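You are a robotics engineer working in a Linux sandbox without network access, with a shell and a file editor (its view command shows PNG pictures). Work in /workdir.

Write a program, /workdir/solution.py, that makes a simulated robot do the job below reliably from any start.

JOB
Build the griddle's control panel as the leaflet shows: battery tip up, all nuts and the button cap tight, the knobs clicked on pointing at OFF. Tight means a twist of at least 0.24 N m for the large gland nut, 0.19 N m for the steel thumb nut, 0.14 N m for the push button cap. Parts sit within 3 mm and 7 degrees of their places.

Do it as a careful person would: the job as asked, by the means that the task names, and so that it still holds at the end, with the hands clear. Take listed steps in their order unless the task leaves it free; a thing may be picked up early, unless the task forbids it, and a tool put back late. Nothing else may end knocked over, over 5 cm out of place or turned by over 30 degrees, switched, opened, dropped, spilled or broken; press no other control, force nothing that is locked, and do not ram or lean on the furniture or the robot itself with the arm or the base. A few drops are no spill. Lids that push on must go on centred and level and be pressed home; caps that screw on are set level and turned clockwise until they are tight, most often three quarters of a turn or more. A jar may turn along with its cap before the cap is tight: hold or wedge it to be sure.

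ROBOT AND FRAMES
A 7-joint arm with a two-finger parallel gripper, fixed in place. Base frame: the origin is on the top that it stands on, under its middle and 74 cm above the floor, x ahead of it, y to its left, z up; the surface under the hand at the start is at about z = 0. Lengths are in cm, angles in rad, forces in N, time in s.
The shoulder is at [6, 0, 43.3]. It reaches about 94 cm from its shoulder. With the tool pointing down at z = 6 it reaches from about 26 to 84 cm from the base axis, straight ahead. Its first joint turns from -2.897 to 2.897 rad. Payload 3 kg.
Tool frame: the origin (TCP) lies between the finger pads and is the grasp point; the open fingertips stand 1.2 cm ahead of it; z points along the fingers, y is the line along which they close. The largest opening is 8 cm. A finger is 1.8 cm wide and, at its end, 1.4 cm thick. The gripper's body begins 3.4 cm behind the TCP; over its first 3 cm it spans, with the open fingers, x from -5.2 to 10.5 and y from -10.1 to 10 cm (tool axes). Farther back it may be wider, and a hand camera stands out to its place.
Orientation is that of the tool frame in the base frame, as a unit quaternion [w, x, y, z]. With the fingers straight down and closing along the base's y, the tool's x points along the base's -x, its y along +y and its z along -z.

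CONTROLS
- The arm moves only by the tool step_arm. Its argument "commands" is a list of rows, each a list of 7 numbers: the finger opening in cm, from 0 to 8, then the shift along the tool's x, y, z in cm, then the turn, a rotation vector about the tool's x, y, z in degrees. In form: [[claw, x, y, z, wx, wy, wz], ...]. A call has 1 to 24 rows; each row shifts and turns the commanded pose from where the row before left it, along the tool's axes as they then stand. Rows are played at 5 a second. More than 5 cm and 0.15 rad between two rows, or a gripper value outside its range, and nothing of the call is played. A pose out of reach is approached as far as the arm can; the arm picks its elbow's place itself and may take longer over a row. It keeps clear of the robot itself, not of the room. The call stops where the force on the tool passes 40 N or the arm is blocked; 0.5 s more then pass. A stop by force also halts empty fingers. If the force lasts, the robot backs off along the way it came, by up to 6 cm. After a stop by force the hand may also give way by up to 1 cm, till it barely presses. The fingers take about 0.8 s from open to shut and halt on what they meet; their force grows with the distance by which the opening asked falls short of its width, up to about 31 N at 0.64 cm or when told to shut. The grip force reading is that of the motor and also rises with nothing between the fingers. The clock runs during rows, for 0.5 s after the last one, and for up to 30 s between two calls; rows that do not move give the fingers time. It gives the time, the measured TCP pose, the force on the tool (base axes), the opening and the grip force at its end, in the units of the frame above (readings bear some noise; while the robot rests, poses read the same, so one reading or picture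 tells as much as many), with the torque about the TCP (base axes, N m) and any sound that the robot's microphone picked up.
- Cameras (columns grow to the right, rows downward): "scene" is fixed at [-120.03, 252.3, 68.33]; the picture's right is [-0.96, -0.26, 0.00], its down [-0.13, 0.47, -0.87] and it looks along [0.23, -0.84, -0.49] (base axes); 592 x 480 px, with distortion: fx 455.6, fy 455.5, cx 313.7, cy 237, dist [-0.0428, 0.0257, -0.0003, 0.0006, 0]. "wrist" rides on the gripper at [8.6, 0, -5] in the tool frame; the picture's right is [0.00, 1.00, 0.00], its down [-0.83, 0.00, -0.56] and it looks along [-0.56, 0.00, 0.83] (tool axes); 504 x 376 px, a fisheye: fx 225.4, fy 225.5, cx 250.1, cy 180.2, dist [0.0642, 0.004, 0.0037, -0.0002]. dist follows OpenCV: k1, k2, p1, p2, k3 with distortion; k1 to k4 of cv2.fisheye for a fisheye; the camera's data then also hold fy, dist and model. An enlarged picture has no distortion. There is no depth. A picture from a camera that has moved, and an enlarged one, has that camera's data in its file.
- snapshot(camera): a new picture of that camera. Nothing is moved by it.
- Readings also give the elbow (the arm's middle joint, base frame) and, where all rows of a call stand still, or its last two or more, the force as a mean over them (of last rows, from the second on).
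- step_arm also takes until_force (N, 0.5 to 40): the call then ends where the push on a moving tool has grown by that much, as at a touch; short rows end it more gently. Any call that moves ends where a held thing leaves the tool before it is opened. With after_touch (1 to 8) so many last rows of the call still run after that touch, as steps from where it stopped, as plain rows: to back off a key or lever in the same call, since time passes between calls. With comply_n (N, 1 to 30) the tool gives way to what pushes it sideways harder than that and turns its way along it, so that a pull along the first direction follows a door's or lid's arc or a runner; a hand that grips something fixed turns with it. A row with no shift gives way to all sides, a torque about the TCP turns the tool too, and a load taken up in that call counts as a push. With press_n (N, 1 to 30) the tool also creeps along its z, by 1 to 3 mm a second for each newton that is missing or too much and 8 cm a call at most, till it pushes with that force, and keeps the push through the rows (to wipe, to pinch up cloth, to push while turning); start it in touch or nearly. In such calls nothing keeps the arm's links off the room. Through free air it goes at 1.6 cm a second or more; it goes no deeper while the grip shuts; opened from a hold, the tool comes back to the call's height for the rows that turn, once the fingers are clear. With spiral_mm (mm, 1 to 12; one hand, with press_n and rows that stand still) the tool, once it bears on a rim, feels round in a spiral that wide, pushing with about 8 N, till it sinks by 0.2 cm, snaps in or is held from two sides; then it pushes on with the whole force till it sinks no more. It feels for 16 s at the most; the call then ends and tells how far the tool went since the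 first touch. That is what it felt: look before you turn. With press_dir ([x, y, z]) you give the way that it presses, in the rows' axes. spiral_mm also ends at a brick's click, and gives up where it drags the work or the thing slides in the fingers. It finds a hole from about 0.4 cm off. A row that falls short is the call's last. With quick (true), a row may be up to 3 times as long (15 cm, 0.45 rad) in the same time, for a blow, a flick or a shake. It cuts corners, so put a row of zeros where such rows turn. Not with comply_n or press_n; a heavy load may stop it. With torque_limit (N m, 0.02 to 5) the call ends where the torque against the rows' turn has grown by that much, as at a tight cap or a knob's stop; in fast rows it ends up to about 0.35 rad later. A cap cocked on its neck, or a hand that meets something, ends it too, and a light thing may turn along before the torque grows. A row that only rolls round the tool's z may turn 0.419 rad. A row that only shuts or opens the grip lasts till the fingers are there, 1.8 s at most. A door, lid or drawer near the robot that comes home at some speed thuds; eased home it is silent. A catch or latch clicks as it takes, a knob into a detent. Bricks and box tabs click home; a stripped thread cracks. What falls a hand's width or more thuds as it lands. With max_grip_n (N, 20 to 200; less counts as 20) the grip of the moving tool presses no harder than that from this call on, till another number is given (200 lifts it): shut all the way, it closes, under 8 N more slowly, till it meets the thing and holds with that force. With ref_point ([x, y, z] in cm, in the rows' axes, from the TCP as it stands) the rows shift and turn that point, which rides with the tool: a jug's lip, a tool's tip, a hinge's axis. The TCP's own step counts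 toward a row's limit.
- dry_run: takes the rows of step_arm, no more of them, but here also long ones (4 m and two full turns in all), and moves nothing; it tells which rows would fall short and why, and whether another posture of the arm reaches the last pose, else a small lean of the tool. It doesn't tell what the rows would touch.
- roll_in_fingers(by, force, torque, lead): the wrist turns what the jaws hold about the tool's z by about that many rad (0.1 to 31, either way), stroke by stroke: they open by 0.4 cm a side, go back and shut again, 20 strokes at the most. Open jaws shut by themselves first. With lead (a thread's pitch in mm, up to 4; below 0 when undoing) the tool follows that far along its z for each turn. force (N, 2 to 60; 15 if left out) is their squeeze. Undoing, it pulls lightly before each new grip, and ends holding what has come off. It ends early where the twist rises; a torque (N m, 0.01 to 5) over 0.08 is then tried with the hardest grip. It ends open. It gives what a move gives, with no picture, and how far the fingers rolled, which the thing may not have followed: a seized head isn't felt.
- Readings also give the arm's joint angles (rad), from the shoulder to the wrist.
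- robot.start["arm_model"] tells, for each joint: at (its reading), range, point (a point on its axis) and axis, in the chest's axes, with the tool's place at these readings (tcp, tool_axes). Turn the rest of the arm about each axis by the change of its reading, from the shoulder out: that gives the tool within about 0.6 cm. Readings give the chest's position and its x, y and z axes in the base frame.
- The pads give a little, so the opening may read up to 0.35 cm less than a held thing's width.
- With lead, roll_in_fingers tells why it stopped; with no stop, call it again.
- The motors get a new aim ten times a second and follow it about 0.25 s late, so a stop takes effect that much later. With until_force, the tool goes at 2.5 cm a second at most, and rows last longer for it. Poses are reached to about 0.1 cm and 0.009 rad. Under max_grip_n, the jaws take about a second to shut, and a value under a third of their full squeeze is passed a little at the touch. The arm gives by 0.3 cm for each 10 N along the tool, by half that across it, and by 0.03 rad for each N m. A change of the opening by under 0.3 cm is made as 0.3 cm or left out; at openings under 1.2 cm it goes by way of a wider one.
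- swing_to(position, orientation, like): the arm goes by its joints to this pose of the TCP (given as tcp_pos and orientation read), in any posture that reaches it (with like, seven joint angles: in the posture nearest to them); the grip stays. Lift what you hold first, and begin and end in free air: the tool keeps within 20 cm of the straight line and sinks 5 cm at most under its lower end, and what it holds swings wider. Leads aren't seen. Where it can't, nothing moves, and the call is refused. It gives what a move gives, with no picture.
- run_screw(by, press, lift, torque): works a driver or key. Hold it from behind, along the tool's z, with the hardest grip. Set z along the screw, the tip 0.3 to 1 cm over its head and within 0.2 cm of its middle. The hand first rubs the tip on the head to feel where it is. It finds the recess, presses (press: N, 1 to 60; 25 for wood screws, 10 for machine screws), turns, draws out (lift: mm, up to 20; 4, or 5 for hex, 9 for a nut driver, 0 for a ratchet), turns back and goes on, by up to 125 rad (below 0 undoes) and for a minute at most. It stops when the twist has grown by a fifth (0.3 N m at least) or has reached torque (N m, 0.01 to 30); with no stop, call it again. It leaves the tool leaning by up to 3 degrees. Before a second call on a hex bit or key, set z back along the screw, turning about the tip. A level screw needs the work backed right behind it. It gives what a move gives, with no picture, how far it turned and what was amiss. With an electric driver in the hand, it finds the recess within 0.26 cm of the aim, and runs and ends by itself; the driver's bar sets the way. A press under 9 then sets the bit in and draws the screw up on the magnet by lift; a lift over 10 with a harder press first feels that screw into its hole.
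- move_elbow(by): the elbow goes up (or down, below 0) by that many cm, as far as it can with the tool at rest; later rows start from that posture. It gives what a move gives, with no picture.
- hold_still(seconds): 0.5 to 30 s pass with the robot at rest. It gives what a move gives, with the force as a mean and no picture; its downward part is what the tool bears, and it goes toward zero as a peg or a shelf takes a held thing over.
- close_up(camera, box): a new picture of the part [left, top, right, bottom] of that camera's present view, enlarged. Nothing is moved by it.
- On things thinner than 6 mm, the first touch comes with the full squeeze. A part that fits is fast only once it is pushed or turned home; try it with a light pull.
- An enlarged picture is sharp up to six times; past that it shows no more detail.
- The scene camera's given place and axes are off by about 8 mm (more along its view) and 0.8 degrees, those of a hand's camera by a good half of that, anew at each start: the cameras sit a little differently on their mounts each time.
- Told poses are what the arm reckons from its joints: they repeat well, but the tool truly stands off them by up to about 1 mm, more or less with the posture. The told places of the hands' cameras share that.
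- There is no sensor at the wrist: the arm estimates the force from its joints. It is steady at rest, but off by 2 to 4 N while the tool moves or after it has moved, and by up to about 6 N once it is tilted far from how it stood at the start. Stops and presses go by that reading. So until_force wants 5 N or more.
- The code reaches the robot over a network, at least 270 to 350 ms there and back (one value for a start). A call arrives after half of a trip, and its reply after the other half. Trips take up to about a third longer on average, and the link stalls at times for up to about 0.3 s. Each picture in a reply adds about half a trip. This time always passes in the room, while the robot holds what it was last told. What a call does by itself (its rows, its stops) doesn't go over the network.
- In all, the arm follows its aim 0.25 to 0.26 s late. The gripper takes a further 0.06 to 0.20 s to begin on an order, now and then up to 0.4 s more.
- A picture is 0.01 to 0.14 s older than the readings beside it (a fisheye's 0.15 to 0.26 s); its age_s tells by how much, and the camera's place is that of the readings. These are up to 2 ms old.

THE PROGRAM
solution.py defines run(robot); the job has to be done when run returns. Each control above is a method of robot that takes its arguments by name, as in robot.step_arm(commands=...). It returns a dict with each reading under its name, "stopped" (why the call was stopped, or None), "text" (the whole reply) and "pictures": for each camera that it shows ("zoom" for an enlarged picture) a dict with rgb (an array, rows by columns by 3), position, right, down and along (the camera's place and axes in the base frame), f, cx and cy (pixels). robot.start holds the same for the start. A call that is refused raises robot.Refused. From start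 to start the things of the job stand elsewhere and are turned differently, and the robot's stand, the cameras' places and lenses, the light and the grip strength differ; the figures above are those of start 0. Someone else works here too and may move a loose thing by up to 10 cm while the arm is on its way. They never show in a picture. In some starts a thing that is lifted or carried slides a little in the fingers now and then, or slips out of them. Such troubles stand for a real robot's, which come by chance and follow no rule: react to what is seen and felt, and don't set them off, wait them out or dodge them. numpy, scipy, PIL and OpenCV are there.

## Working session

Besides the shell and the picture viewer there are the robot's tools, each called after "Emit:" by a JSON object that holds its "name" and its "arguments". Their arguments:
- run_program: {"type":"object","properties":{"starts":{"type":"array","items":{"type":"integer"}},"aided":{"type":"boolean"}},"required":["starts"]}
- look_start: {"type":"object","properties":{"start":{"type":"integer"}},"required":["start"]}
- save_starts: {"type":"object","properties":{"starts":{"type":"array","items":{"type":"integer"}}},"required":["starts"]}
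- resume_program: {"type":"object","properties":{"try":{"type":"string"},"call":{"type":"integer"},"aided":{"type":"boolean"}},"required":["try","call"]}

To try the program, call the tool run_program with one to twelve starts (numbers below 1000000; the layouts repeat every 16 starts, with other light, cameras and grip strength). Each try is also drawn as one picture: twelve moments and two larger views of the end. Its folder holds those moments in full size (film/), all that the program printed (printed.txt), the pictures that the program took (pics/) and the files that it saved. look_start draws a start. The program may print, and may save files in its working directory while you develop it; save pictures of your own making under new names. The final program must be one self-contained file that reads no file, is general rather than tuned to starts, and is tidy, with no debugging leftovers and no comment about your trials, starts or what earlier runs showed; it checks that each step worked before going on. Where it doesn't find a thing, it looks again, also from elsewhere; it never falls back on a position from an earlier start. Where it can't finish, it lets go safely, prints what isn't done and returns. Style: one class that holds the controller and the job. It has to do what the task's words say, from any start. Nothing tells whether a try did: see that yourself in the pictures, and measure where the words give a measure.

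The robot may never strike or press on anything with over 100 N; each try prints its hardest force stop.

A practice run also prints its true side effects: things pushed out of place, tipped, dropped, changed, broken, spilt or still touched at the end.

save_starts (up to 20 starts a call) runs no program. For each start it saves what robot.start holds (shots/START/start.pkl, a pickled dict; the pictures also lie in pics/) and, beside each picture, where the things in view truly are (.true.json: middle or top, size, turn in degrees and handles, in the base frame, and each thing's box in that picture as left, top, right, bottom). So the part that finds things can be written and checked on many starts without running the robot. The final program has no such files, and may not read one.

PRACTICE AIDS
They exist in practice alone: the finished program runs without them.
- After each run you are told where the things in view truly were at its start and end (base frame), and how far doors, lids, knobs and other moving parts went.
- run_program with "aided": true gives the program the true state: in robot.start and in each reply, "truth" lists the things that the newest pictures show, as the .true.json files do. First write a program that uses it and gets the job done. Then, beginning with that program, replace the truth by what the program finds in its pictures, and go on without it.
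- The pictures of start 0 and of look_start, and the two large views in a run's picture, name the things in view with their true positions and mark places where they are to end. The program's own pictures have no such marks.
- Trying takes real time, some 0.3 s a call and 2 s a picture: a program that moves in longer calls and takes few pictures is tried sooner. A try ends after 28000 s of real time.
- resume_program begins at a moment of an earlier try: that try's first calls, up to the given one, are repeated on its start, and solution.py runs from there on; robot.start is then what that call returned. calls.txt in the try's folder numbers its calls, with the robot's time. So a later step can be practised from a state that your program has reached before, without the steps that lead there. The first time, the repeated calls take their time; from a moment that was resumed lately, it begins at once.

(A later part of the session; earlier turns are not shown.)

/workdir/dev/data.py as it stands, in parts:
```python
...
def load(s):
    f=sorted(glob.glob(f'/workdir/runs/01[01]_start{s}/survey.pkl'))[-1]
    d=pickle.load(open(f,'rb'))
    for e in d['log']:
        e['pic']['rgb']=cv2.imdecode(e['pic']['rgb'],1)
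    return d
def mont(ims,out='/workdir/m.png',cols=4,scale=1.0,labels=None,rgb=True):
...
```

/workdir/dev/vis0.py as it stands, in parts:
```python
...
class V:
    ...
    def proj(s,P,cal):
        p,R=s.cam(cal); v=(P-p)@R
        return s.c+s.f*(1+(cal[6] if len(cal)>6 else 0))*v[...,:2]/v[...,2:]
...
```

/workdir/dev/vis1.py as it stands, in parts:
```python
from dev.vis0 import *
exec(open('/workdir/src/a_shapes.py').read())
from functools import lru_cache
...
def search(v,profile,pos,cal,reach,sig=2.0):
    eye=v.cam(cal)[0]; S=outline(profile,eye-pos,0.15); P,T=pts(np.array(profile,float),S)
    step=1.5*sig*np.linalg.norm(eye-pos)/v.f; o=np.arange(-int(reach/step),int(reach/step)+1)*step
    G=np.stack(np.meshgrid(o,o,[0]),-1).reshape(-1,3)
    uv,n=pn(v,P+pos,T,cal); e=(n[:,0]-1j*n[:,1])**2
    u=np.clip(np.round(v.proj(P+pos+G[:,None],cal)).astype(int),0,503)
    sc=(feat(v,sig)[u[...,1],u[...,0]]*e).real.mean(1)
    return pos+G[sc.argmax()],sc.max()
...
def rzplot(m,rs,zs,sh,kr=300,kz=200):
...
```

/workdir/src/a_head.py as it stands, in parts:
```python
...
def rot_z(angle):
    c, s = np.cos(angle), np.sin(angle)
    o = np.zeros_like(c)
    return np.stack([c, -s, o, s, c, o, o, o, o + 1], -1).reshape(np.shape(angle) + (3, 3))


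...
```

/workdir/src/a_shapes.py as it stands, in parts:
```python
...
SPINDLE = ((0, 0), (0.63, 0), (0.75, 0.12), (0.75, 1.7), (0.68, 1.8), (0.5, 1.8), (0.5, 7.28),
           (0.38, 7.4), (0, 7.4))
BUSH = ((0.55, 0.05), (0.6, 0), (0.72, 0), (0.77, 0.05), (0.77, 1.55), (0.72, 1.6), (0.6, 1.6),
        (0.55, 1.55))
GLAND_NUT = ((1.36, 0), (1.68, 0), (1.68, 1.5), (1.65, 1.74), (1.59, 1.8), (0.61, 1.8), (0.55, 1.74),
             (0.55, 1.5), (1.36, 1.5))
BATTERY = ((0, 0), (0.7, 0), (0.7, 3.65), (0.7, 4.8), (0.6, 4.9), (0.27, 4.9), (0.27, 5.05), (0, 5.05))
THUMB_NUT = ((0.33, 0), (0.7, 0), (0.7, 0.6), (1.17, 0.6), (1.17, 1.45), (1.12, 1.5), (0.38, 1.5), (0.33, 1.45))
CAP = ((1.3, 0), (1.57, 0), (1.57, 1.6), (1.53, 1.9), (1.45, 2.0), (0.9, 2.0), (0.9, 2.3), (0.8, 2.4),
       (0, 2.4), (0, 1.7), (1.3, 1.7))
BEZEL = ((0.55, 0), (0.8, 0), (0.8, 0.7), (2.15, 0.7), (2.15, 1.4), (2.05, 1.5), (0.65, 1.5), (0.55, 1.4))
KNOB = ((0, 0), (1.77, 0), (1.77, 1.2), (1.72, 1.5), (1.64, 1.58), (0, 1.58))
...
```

View /workdir/m.png

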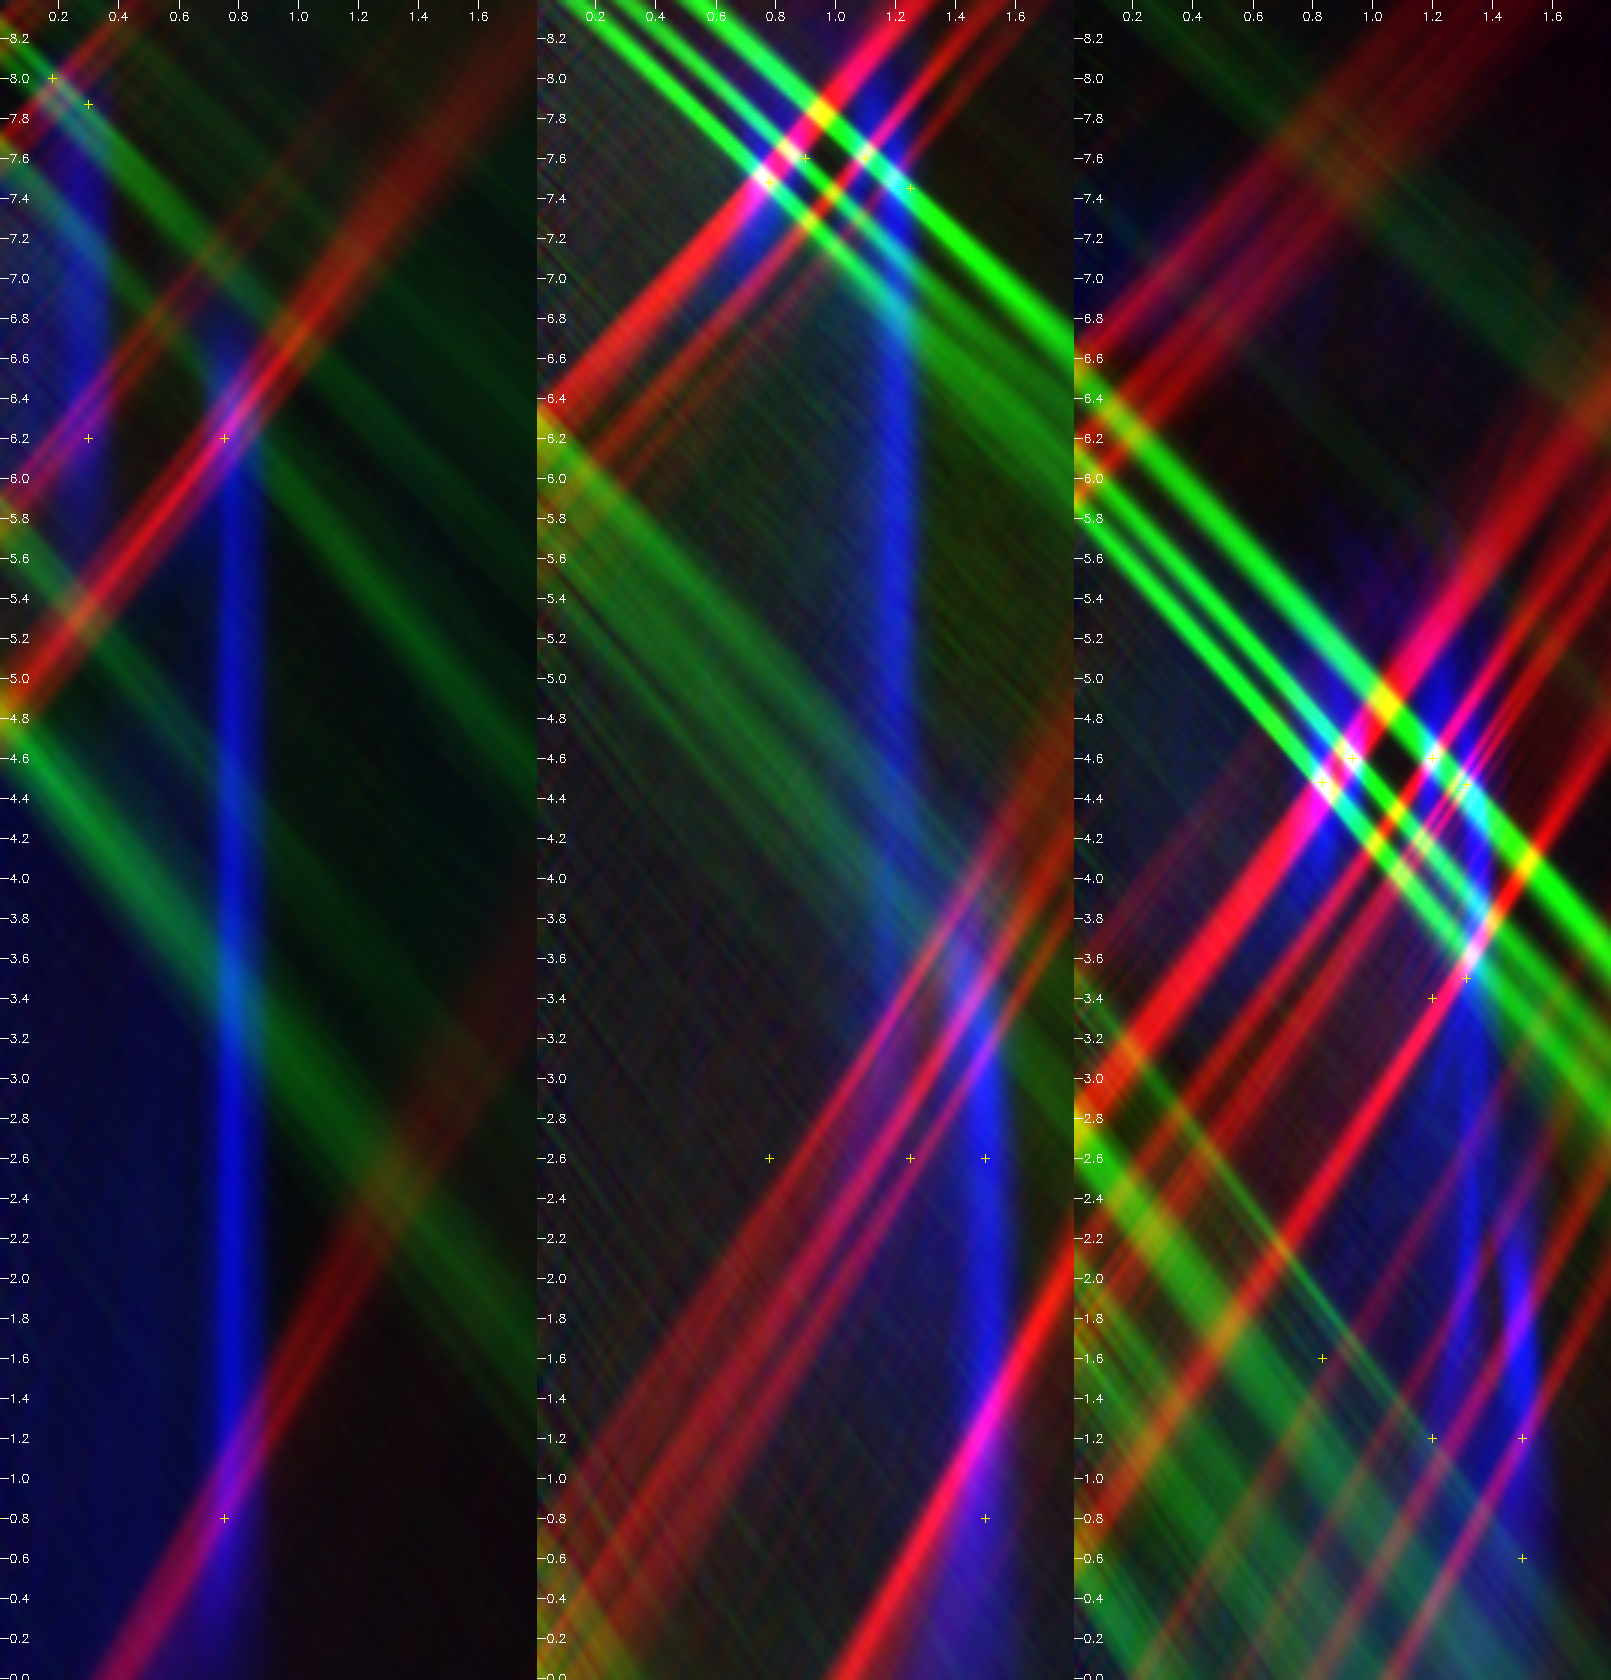

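```bash
cd /workdir; python3 - <<'EOF'
import re
s=open('/workdir/src/a_shapes.py').read()
s=s[:s.index('VALVE =')]+'''VALVE = ((0, 1.2), (1.5, 1.2), (1.5, 1.75), (1.27, 1.8), (1.32, 3.6), (1.32, 4.48), (1.2, 4.6),
         (0.93, 4.6), (0.83, 4.5), (0.83, 1.4), (0, 1.4))
TUBE = ((0, 1.2), (1.5, 1.2), (1.5, 3.15), (1.2, 3.2), (1.2, 7.5), (1.1, 7.6), (0.86, 7.6),
        (0.76, 7.5), (0.76, 3.0), (0, 3.0))
POST = ((0, 1.2), (0.8, 1.2), (0.8, 6.35), (0.75, 6.4), (0.3, 6.4), (0.3, 7.85), (0.18, 8.0), (0, 8.0))
'''
open('/workdir/src/a_shapes.py','w').write(s)
EOF
cat > t.py <<'EOF'
from dev.vis1 import *
cal=pickle.load(open('dev/cal1.pkl','rb'))
SH={'brass valve spindle':SPINDLE,'red igniter battery':BATTERY,'post':POST,'white seal bush':BUSH,'large gland nut':GLAND_NUT,'steel thumb nut':THUMB_NUT,'push button cap':CAP,'chrome bezel':BEZEL,'burner knob':KNOB}
acc={k:[] for k in SH}
def grid(k): m=np.array(SH[k]).max(0); return np.arange(0.01,m[0]+0.25,0.01),np.arange(-0.2,m[1]+0.4,0.02)
for s in range(0,14):
    d=load(s); c=cal[s][:6]
    M=[t for t in d['truth'] if t['name']=='gas manifold'][0]
    Rm=rot_z(np.radians(M['yaw'])); C=np.r_[cal[s][6:8],0]
    for e in d['log']:
        k=e['tag']
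        if k in SH: t=e['true']; p0=np.r_[t['centre'][:2],t['foot_top_z'][0]]
        elif k.endswith('13.4'): p0=C+Rm@[float(k[3:]),0,0]; k='post'
        else: continue
        v=V(e); p,sc=search(v,SH[k],p0,c,0.4); p,sc=search(v,SH[k],p,c,0.08,1.0)
        p,q,_=fit(v,SH[k],p,c,np.array([1,1,1e-4])); acc[k].append(rz(v,p,c,*grid(k)))
ims=[rzplot(np.mean(acc[k],0),*grid(k),SH[k],*((400,200) if i<3 else (280,280))) for i,k in enumerate(SH)]
mont(ims[:3],cols=3); mont(ims[3:],out='m2.png',cols=3)
EOF
time python3 t.py
```

```text
real	1m51.754s
user	1m49.422s
sys	0m3.396s
```

View /workdir/m.png

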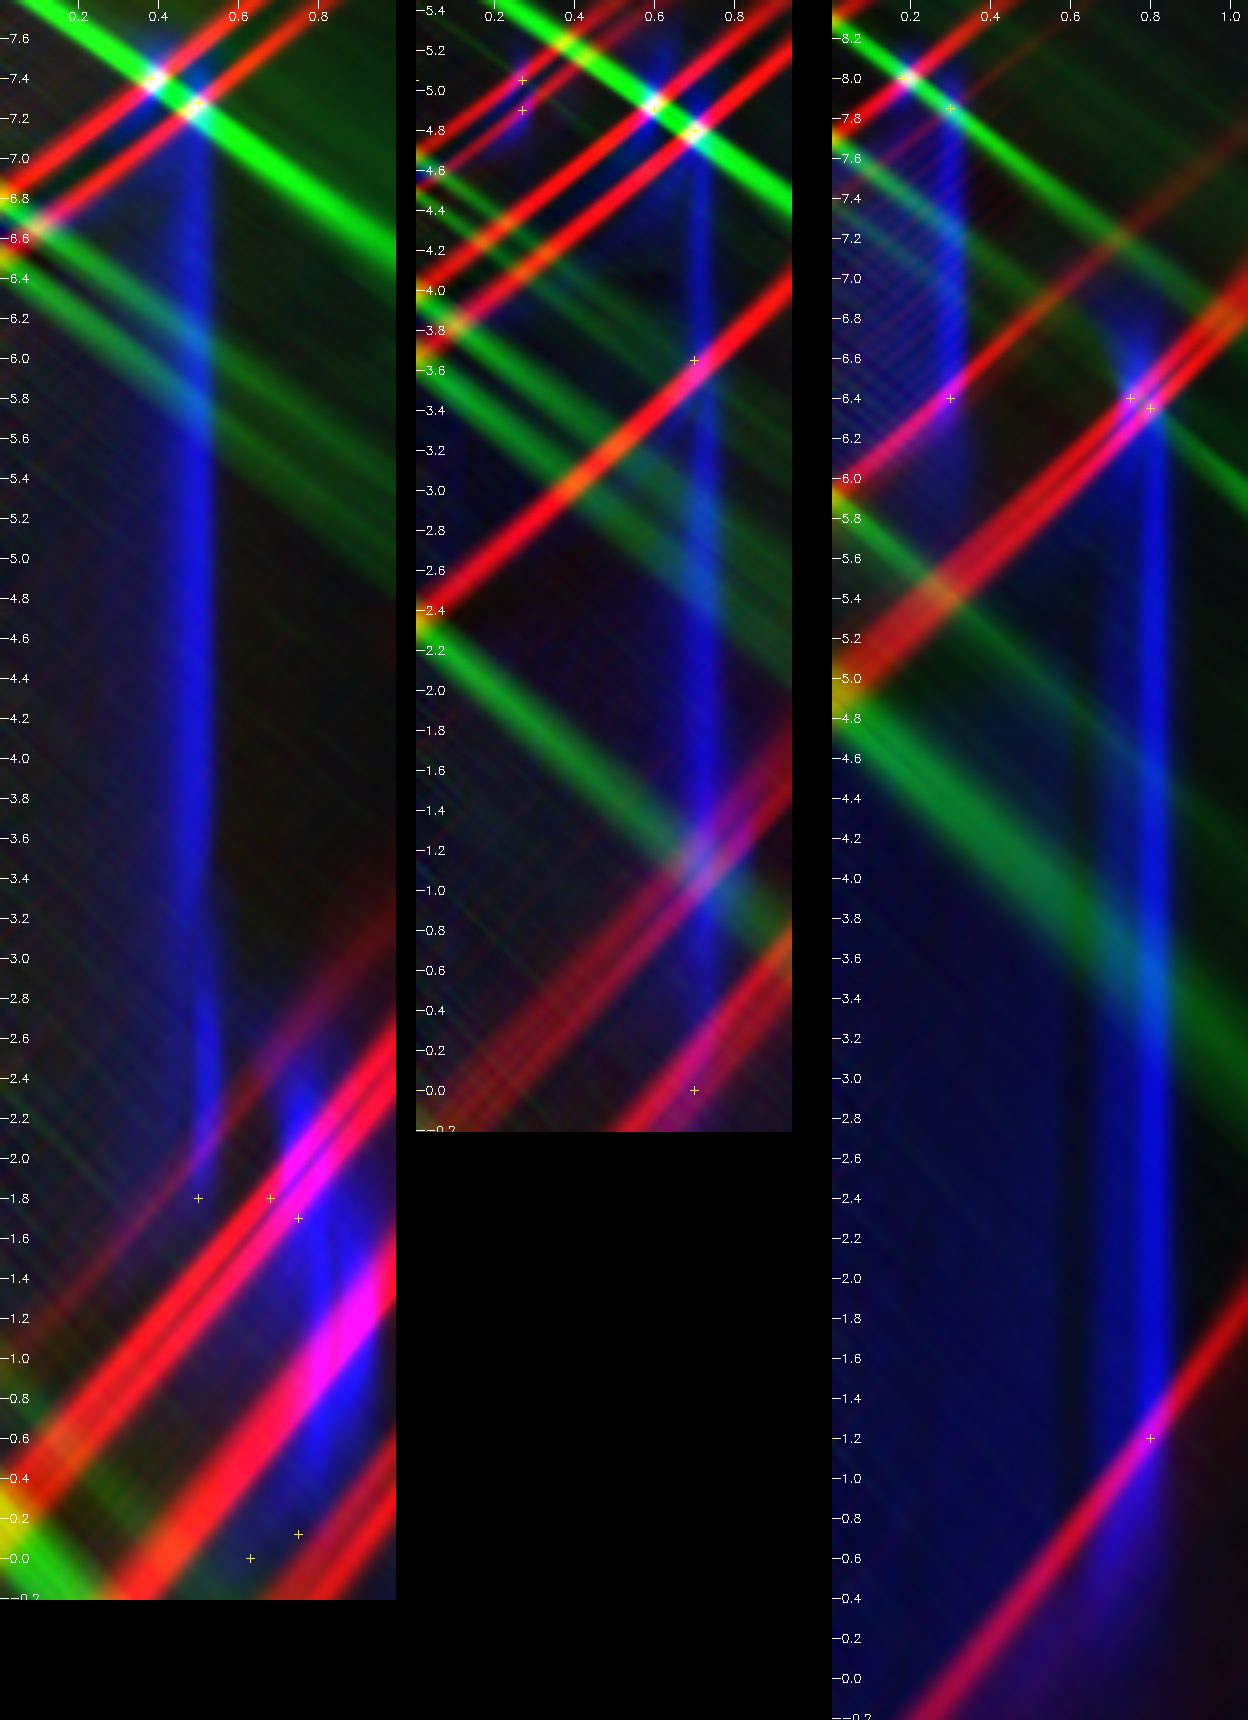

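View /workdir/m2.png

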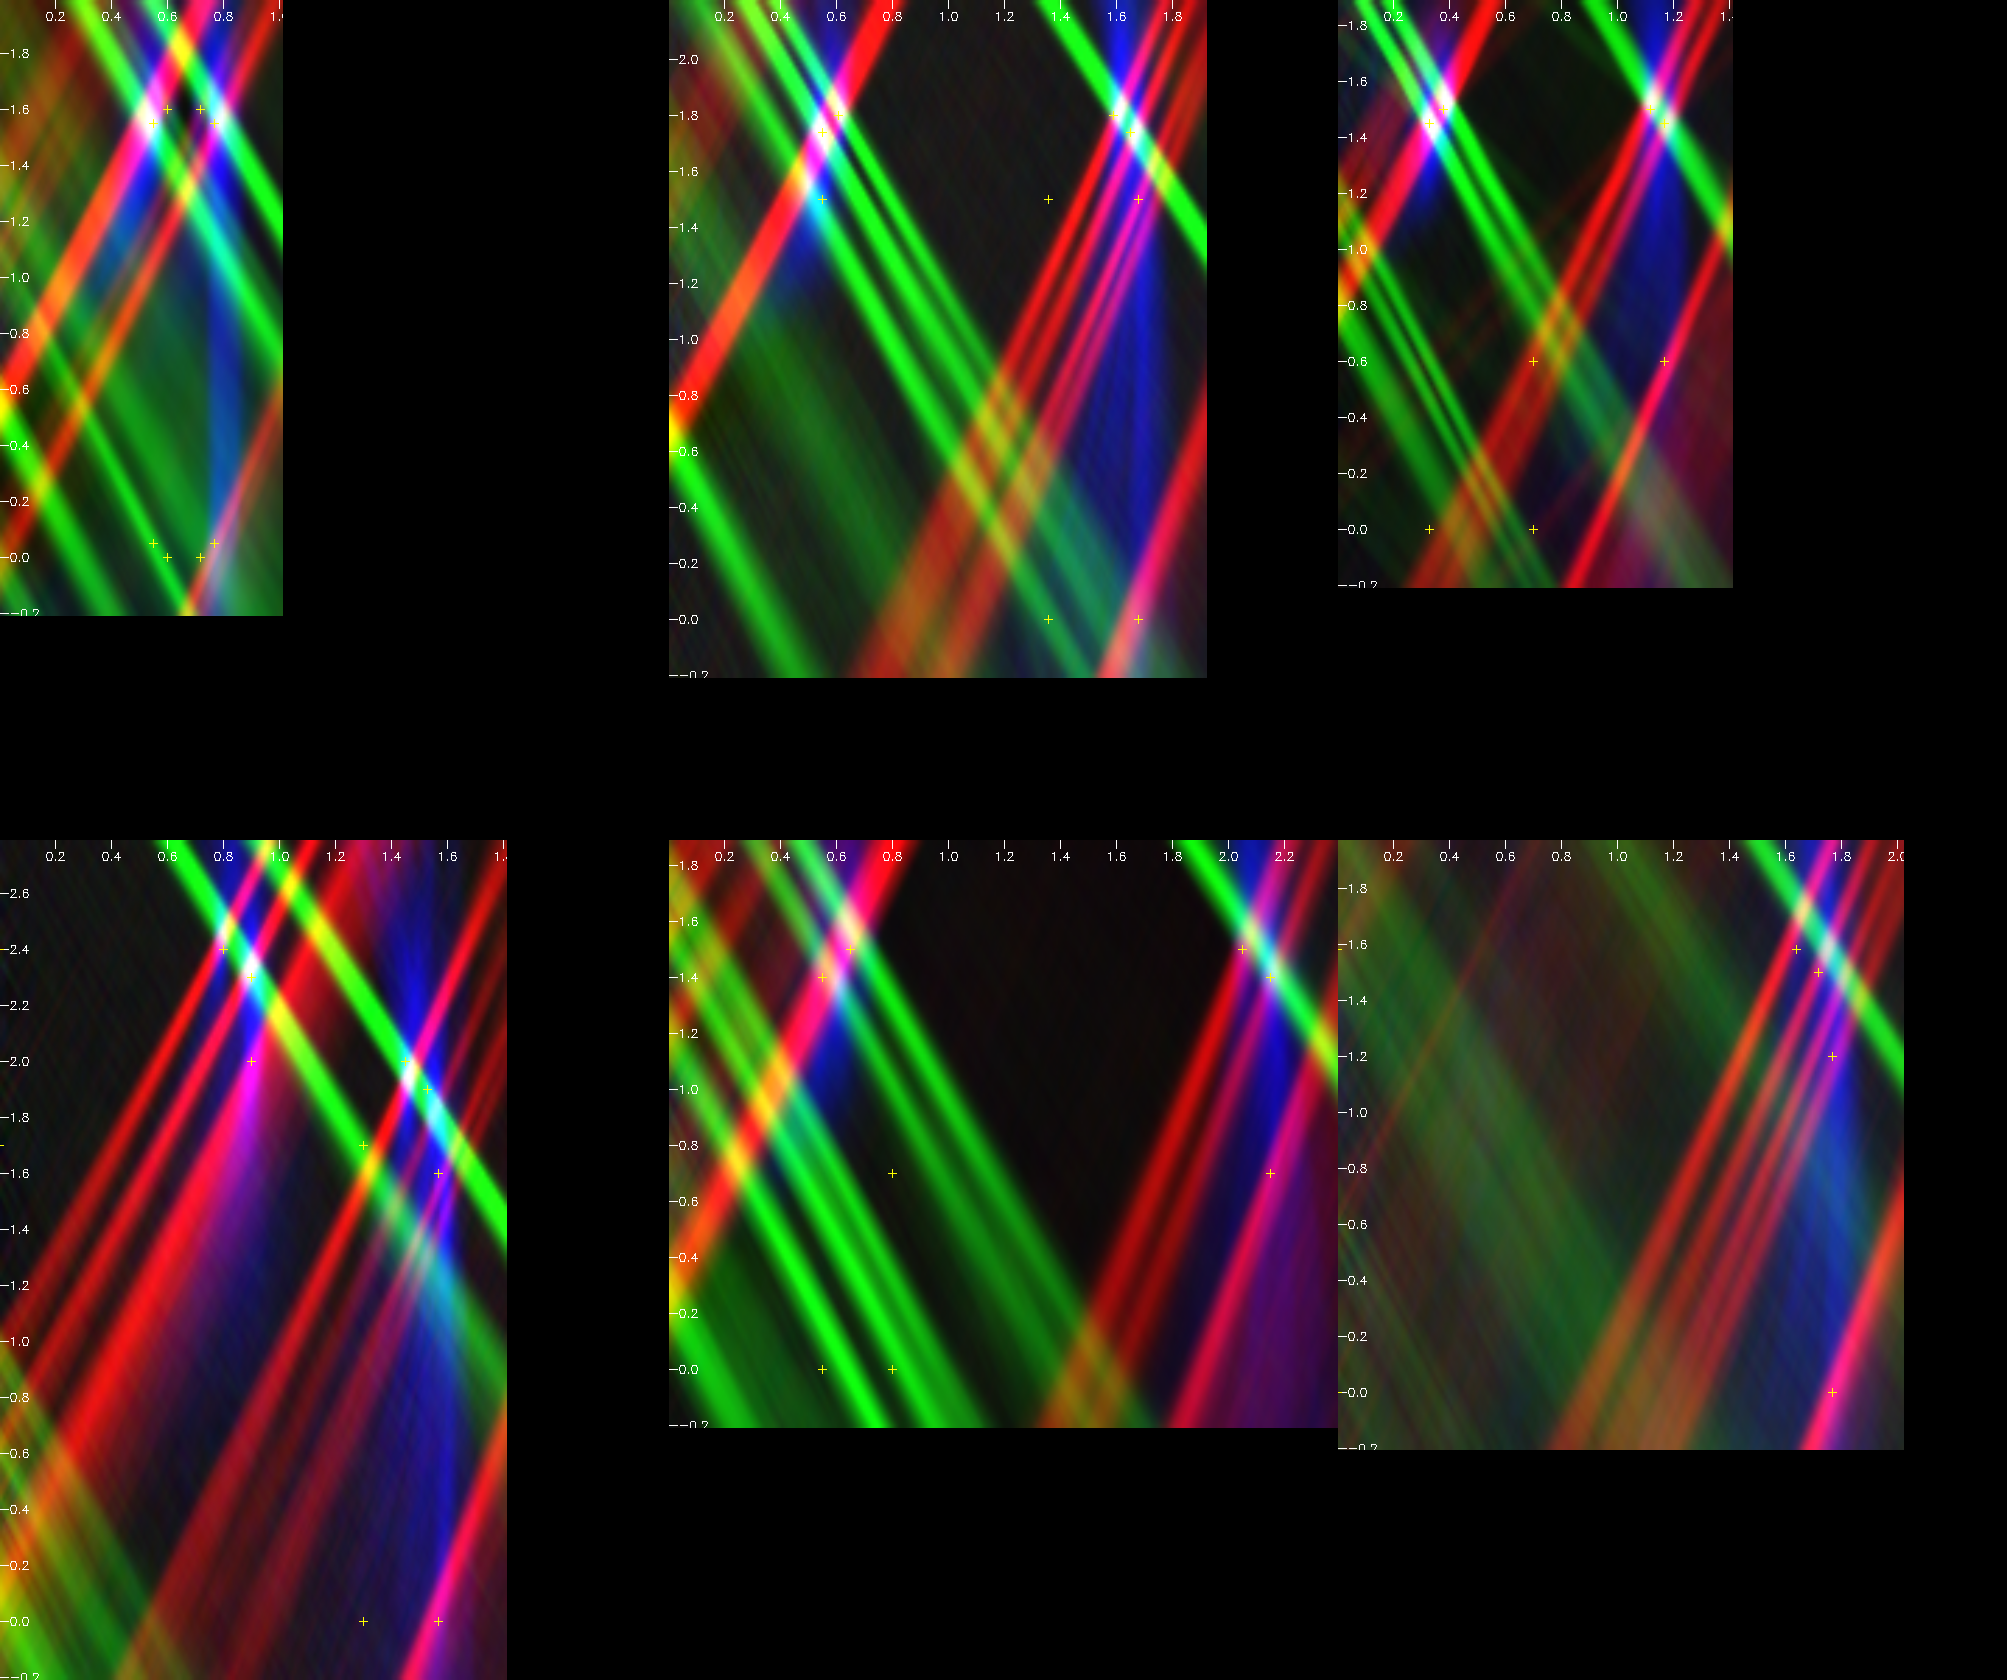

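```bash
cd /workdir; cat > t.py <<'EOF'
from dev.vis1 import *
cal=pickle.load(open('dev/cal1.pkl','rb'))
def rect(v,c,C,yaw,z,hx,hy,k=50):
    X,Y=np.meshgrid(np.arange(-hx*k,hx*k+1)/k,np.arange(hy*k,-hy*k-1,-1)/k)
    P=np.stack([X,Y,0*X],-1)@rot_z(yaw).T+[C[0],C[1],z]
    im=cv2.remap(v.rgb,v.proj(P,c).astype(np.float32),None,cv2.INTER_CUBIC); return im
def ticks(im,hx,hy,k=50):
    im=np.clip((im/255.)**0.6*255,0,255).astype(np.uint8)
    for x in range(-hx,hx+1):
        for y in range(-hy,hy+1): cv2.drawMarker(im,((x+hx)*k,(hy-y)*k),(0,255,0) if x%5 or y%5 else (255,0,255),cv2.MARKER_CROSS,5)
    return im
A={k:[] for k in('fas','man','pipe','vt','kt')}
for s in range(14):
    d=load(s); c=cal[s][:6]; T={t['name']:t for t in d['truth'][::-1]}; E={e['tag']:e for e in d['log']}
    t=T['black fascia panel']; A['fas'].append(rect(V(E['fascia']),c,t['centre'],np.radians(t['yaw']),1.4,17,4))
    t=T['gas manifold']; A['man'].append(rect(V(E['mid']),c,cal[s][6:8],np.radians(t['yaw']),1.2,17,7)); A['pipe'].append(rect(V(E['mid']),c,cal[s][6:8],np.radians(t['yaw']),2.8,17,7))
    if 'valve part tray' in T: t=T['valve part tray']; A['vt'].append(rect(V(E['valve']),c,t['centre'],np.radians(t['yaw']),1.6,12,15))
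    if 'knob tray' in T: t=T['knob tray']; A['kt'].append(rect(V(E['knob']),c,t['centre'],np.radians(t['yaw']),1.4,12,15))
M={k:np.median(a,0) for k,a in A.items()}
cv2.imwrite('m.png',np.vstack([ticks(M['fas'],17,4),ticks(M['man'],17,7),ticks(M['pipe'],17,7)])[...,::-1])
mont([ticks(M['vt'],12,15),ticks(M['kt'],12,15)],out='m2.png',scale=0.8)
EOF
time python3 t.py
```

```text
real	0m17.275s
user	0m15.681s
sys	0m2.600s
```

View /workdir/m.png

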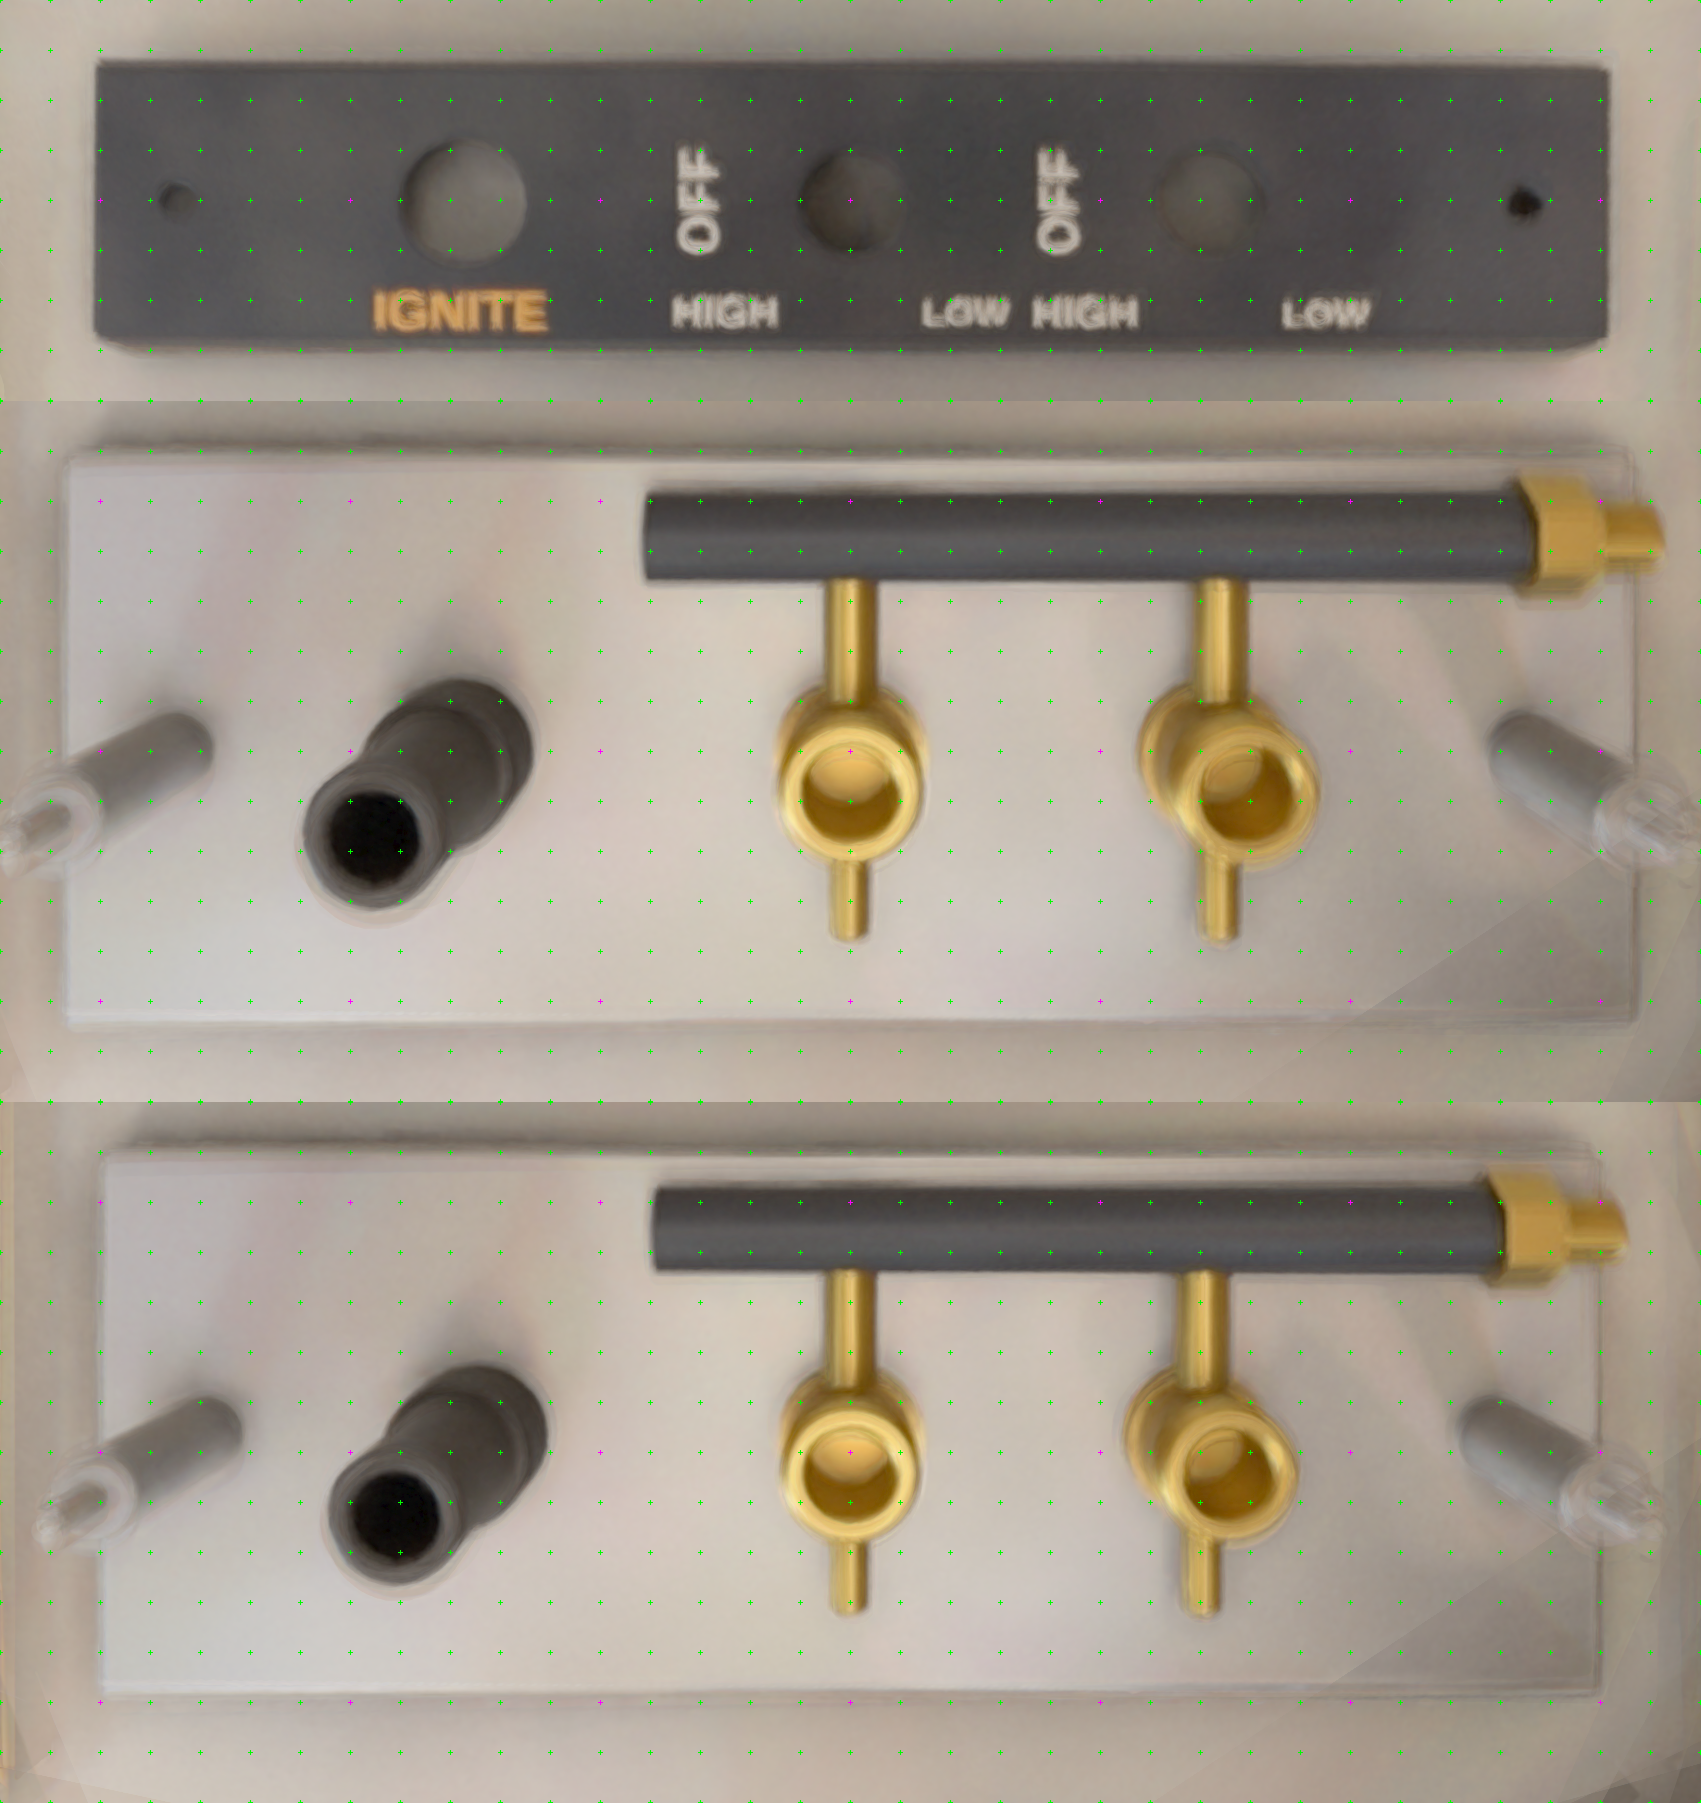

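View /workdir/m2.png

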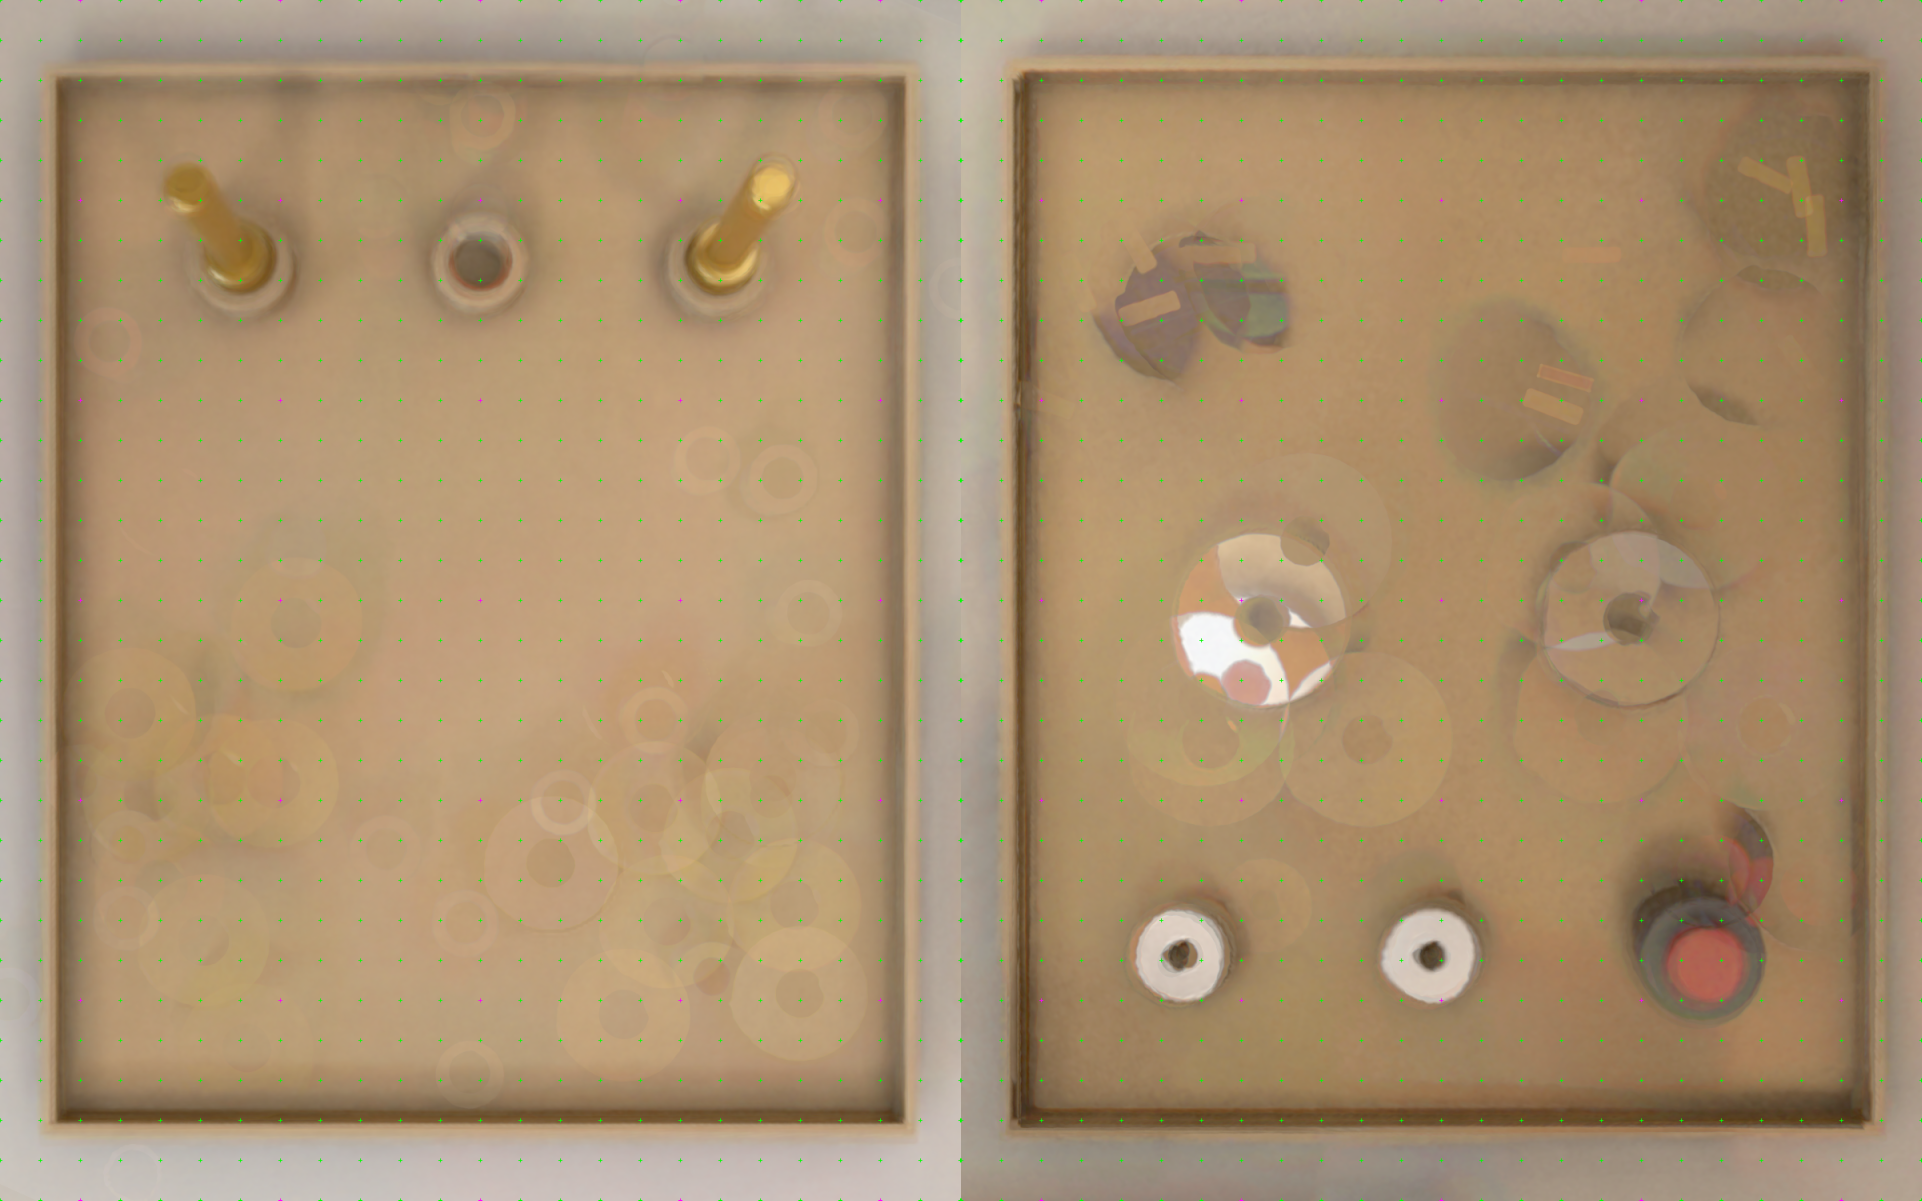

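```bash
cd /workdir; cat >> dev/vis1.py <<'EOF'
def fproj(v,P,cal):
    p,R=v.cam(cal); w=(P-p)@R; pic=v.e['pic']; r=np.hypot(w[...,0],w[...,1])+1e-9; th=np.arctan2(r,w[...,2]); k=pic['dist']
    d=th*(1+k[0]*th**2+k[1]*th**4+k[2]*th**6+k[3]*th**8)
    return v.c+w[...,:2]*(d/r)[...,None]*[v.f,pic['fy']]
EOF
cat > t.py <<'EOF'
from dev.vis1 import *
cal=pickle.load(open('dev/cal1.pkl','rb'))
ims=[]
for s in (1,5,6,10,12,13):
    d=load(s); c=cal[s][:6]; T={t['name']:t for t in d['truth'][::-1]}; t=T['control panel leaflet']
    R=rot_z(np.radians(t['yaw']))
    for e in d['log'][:4]:
        v=V(e); im=cv2.resize(v.rgb,None,fx=1,fy=1)
        for a,b in (((-21,-9.65,0),(21,-9.65,0)),((-21,9.65,26.5),(21,9.65,26.5)),((-21,-9.65,0),(-21,9.65,26.5)),((21,-9.65,0),(21,9.65,26.5))):
            P=np.linspace(a,b,20)@R.T+[*t['centre'][:2],0]
            for u in fproj(v,P,c): cv2.circle(im,tuple(np.round(u).astype(int).tolist()),1,(0,255,0),-1)
        ims.append(im[:330])
mont(ims,cols=4)
EOF
time python3 t.py
```

```text
real	0m2.629s
user	0m2.608s
sys	0m0.178s
```

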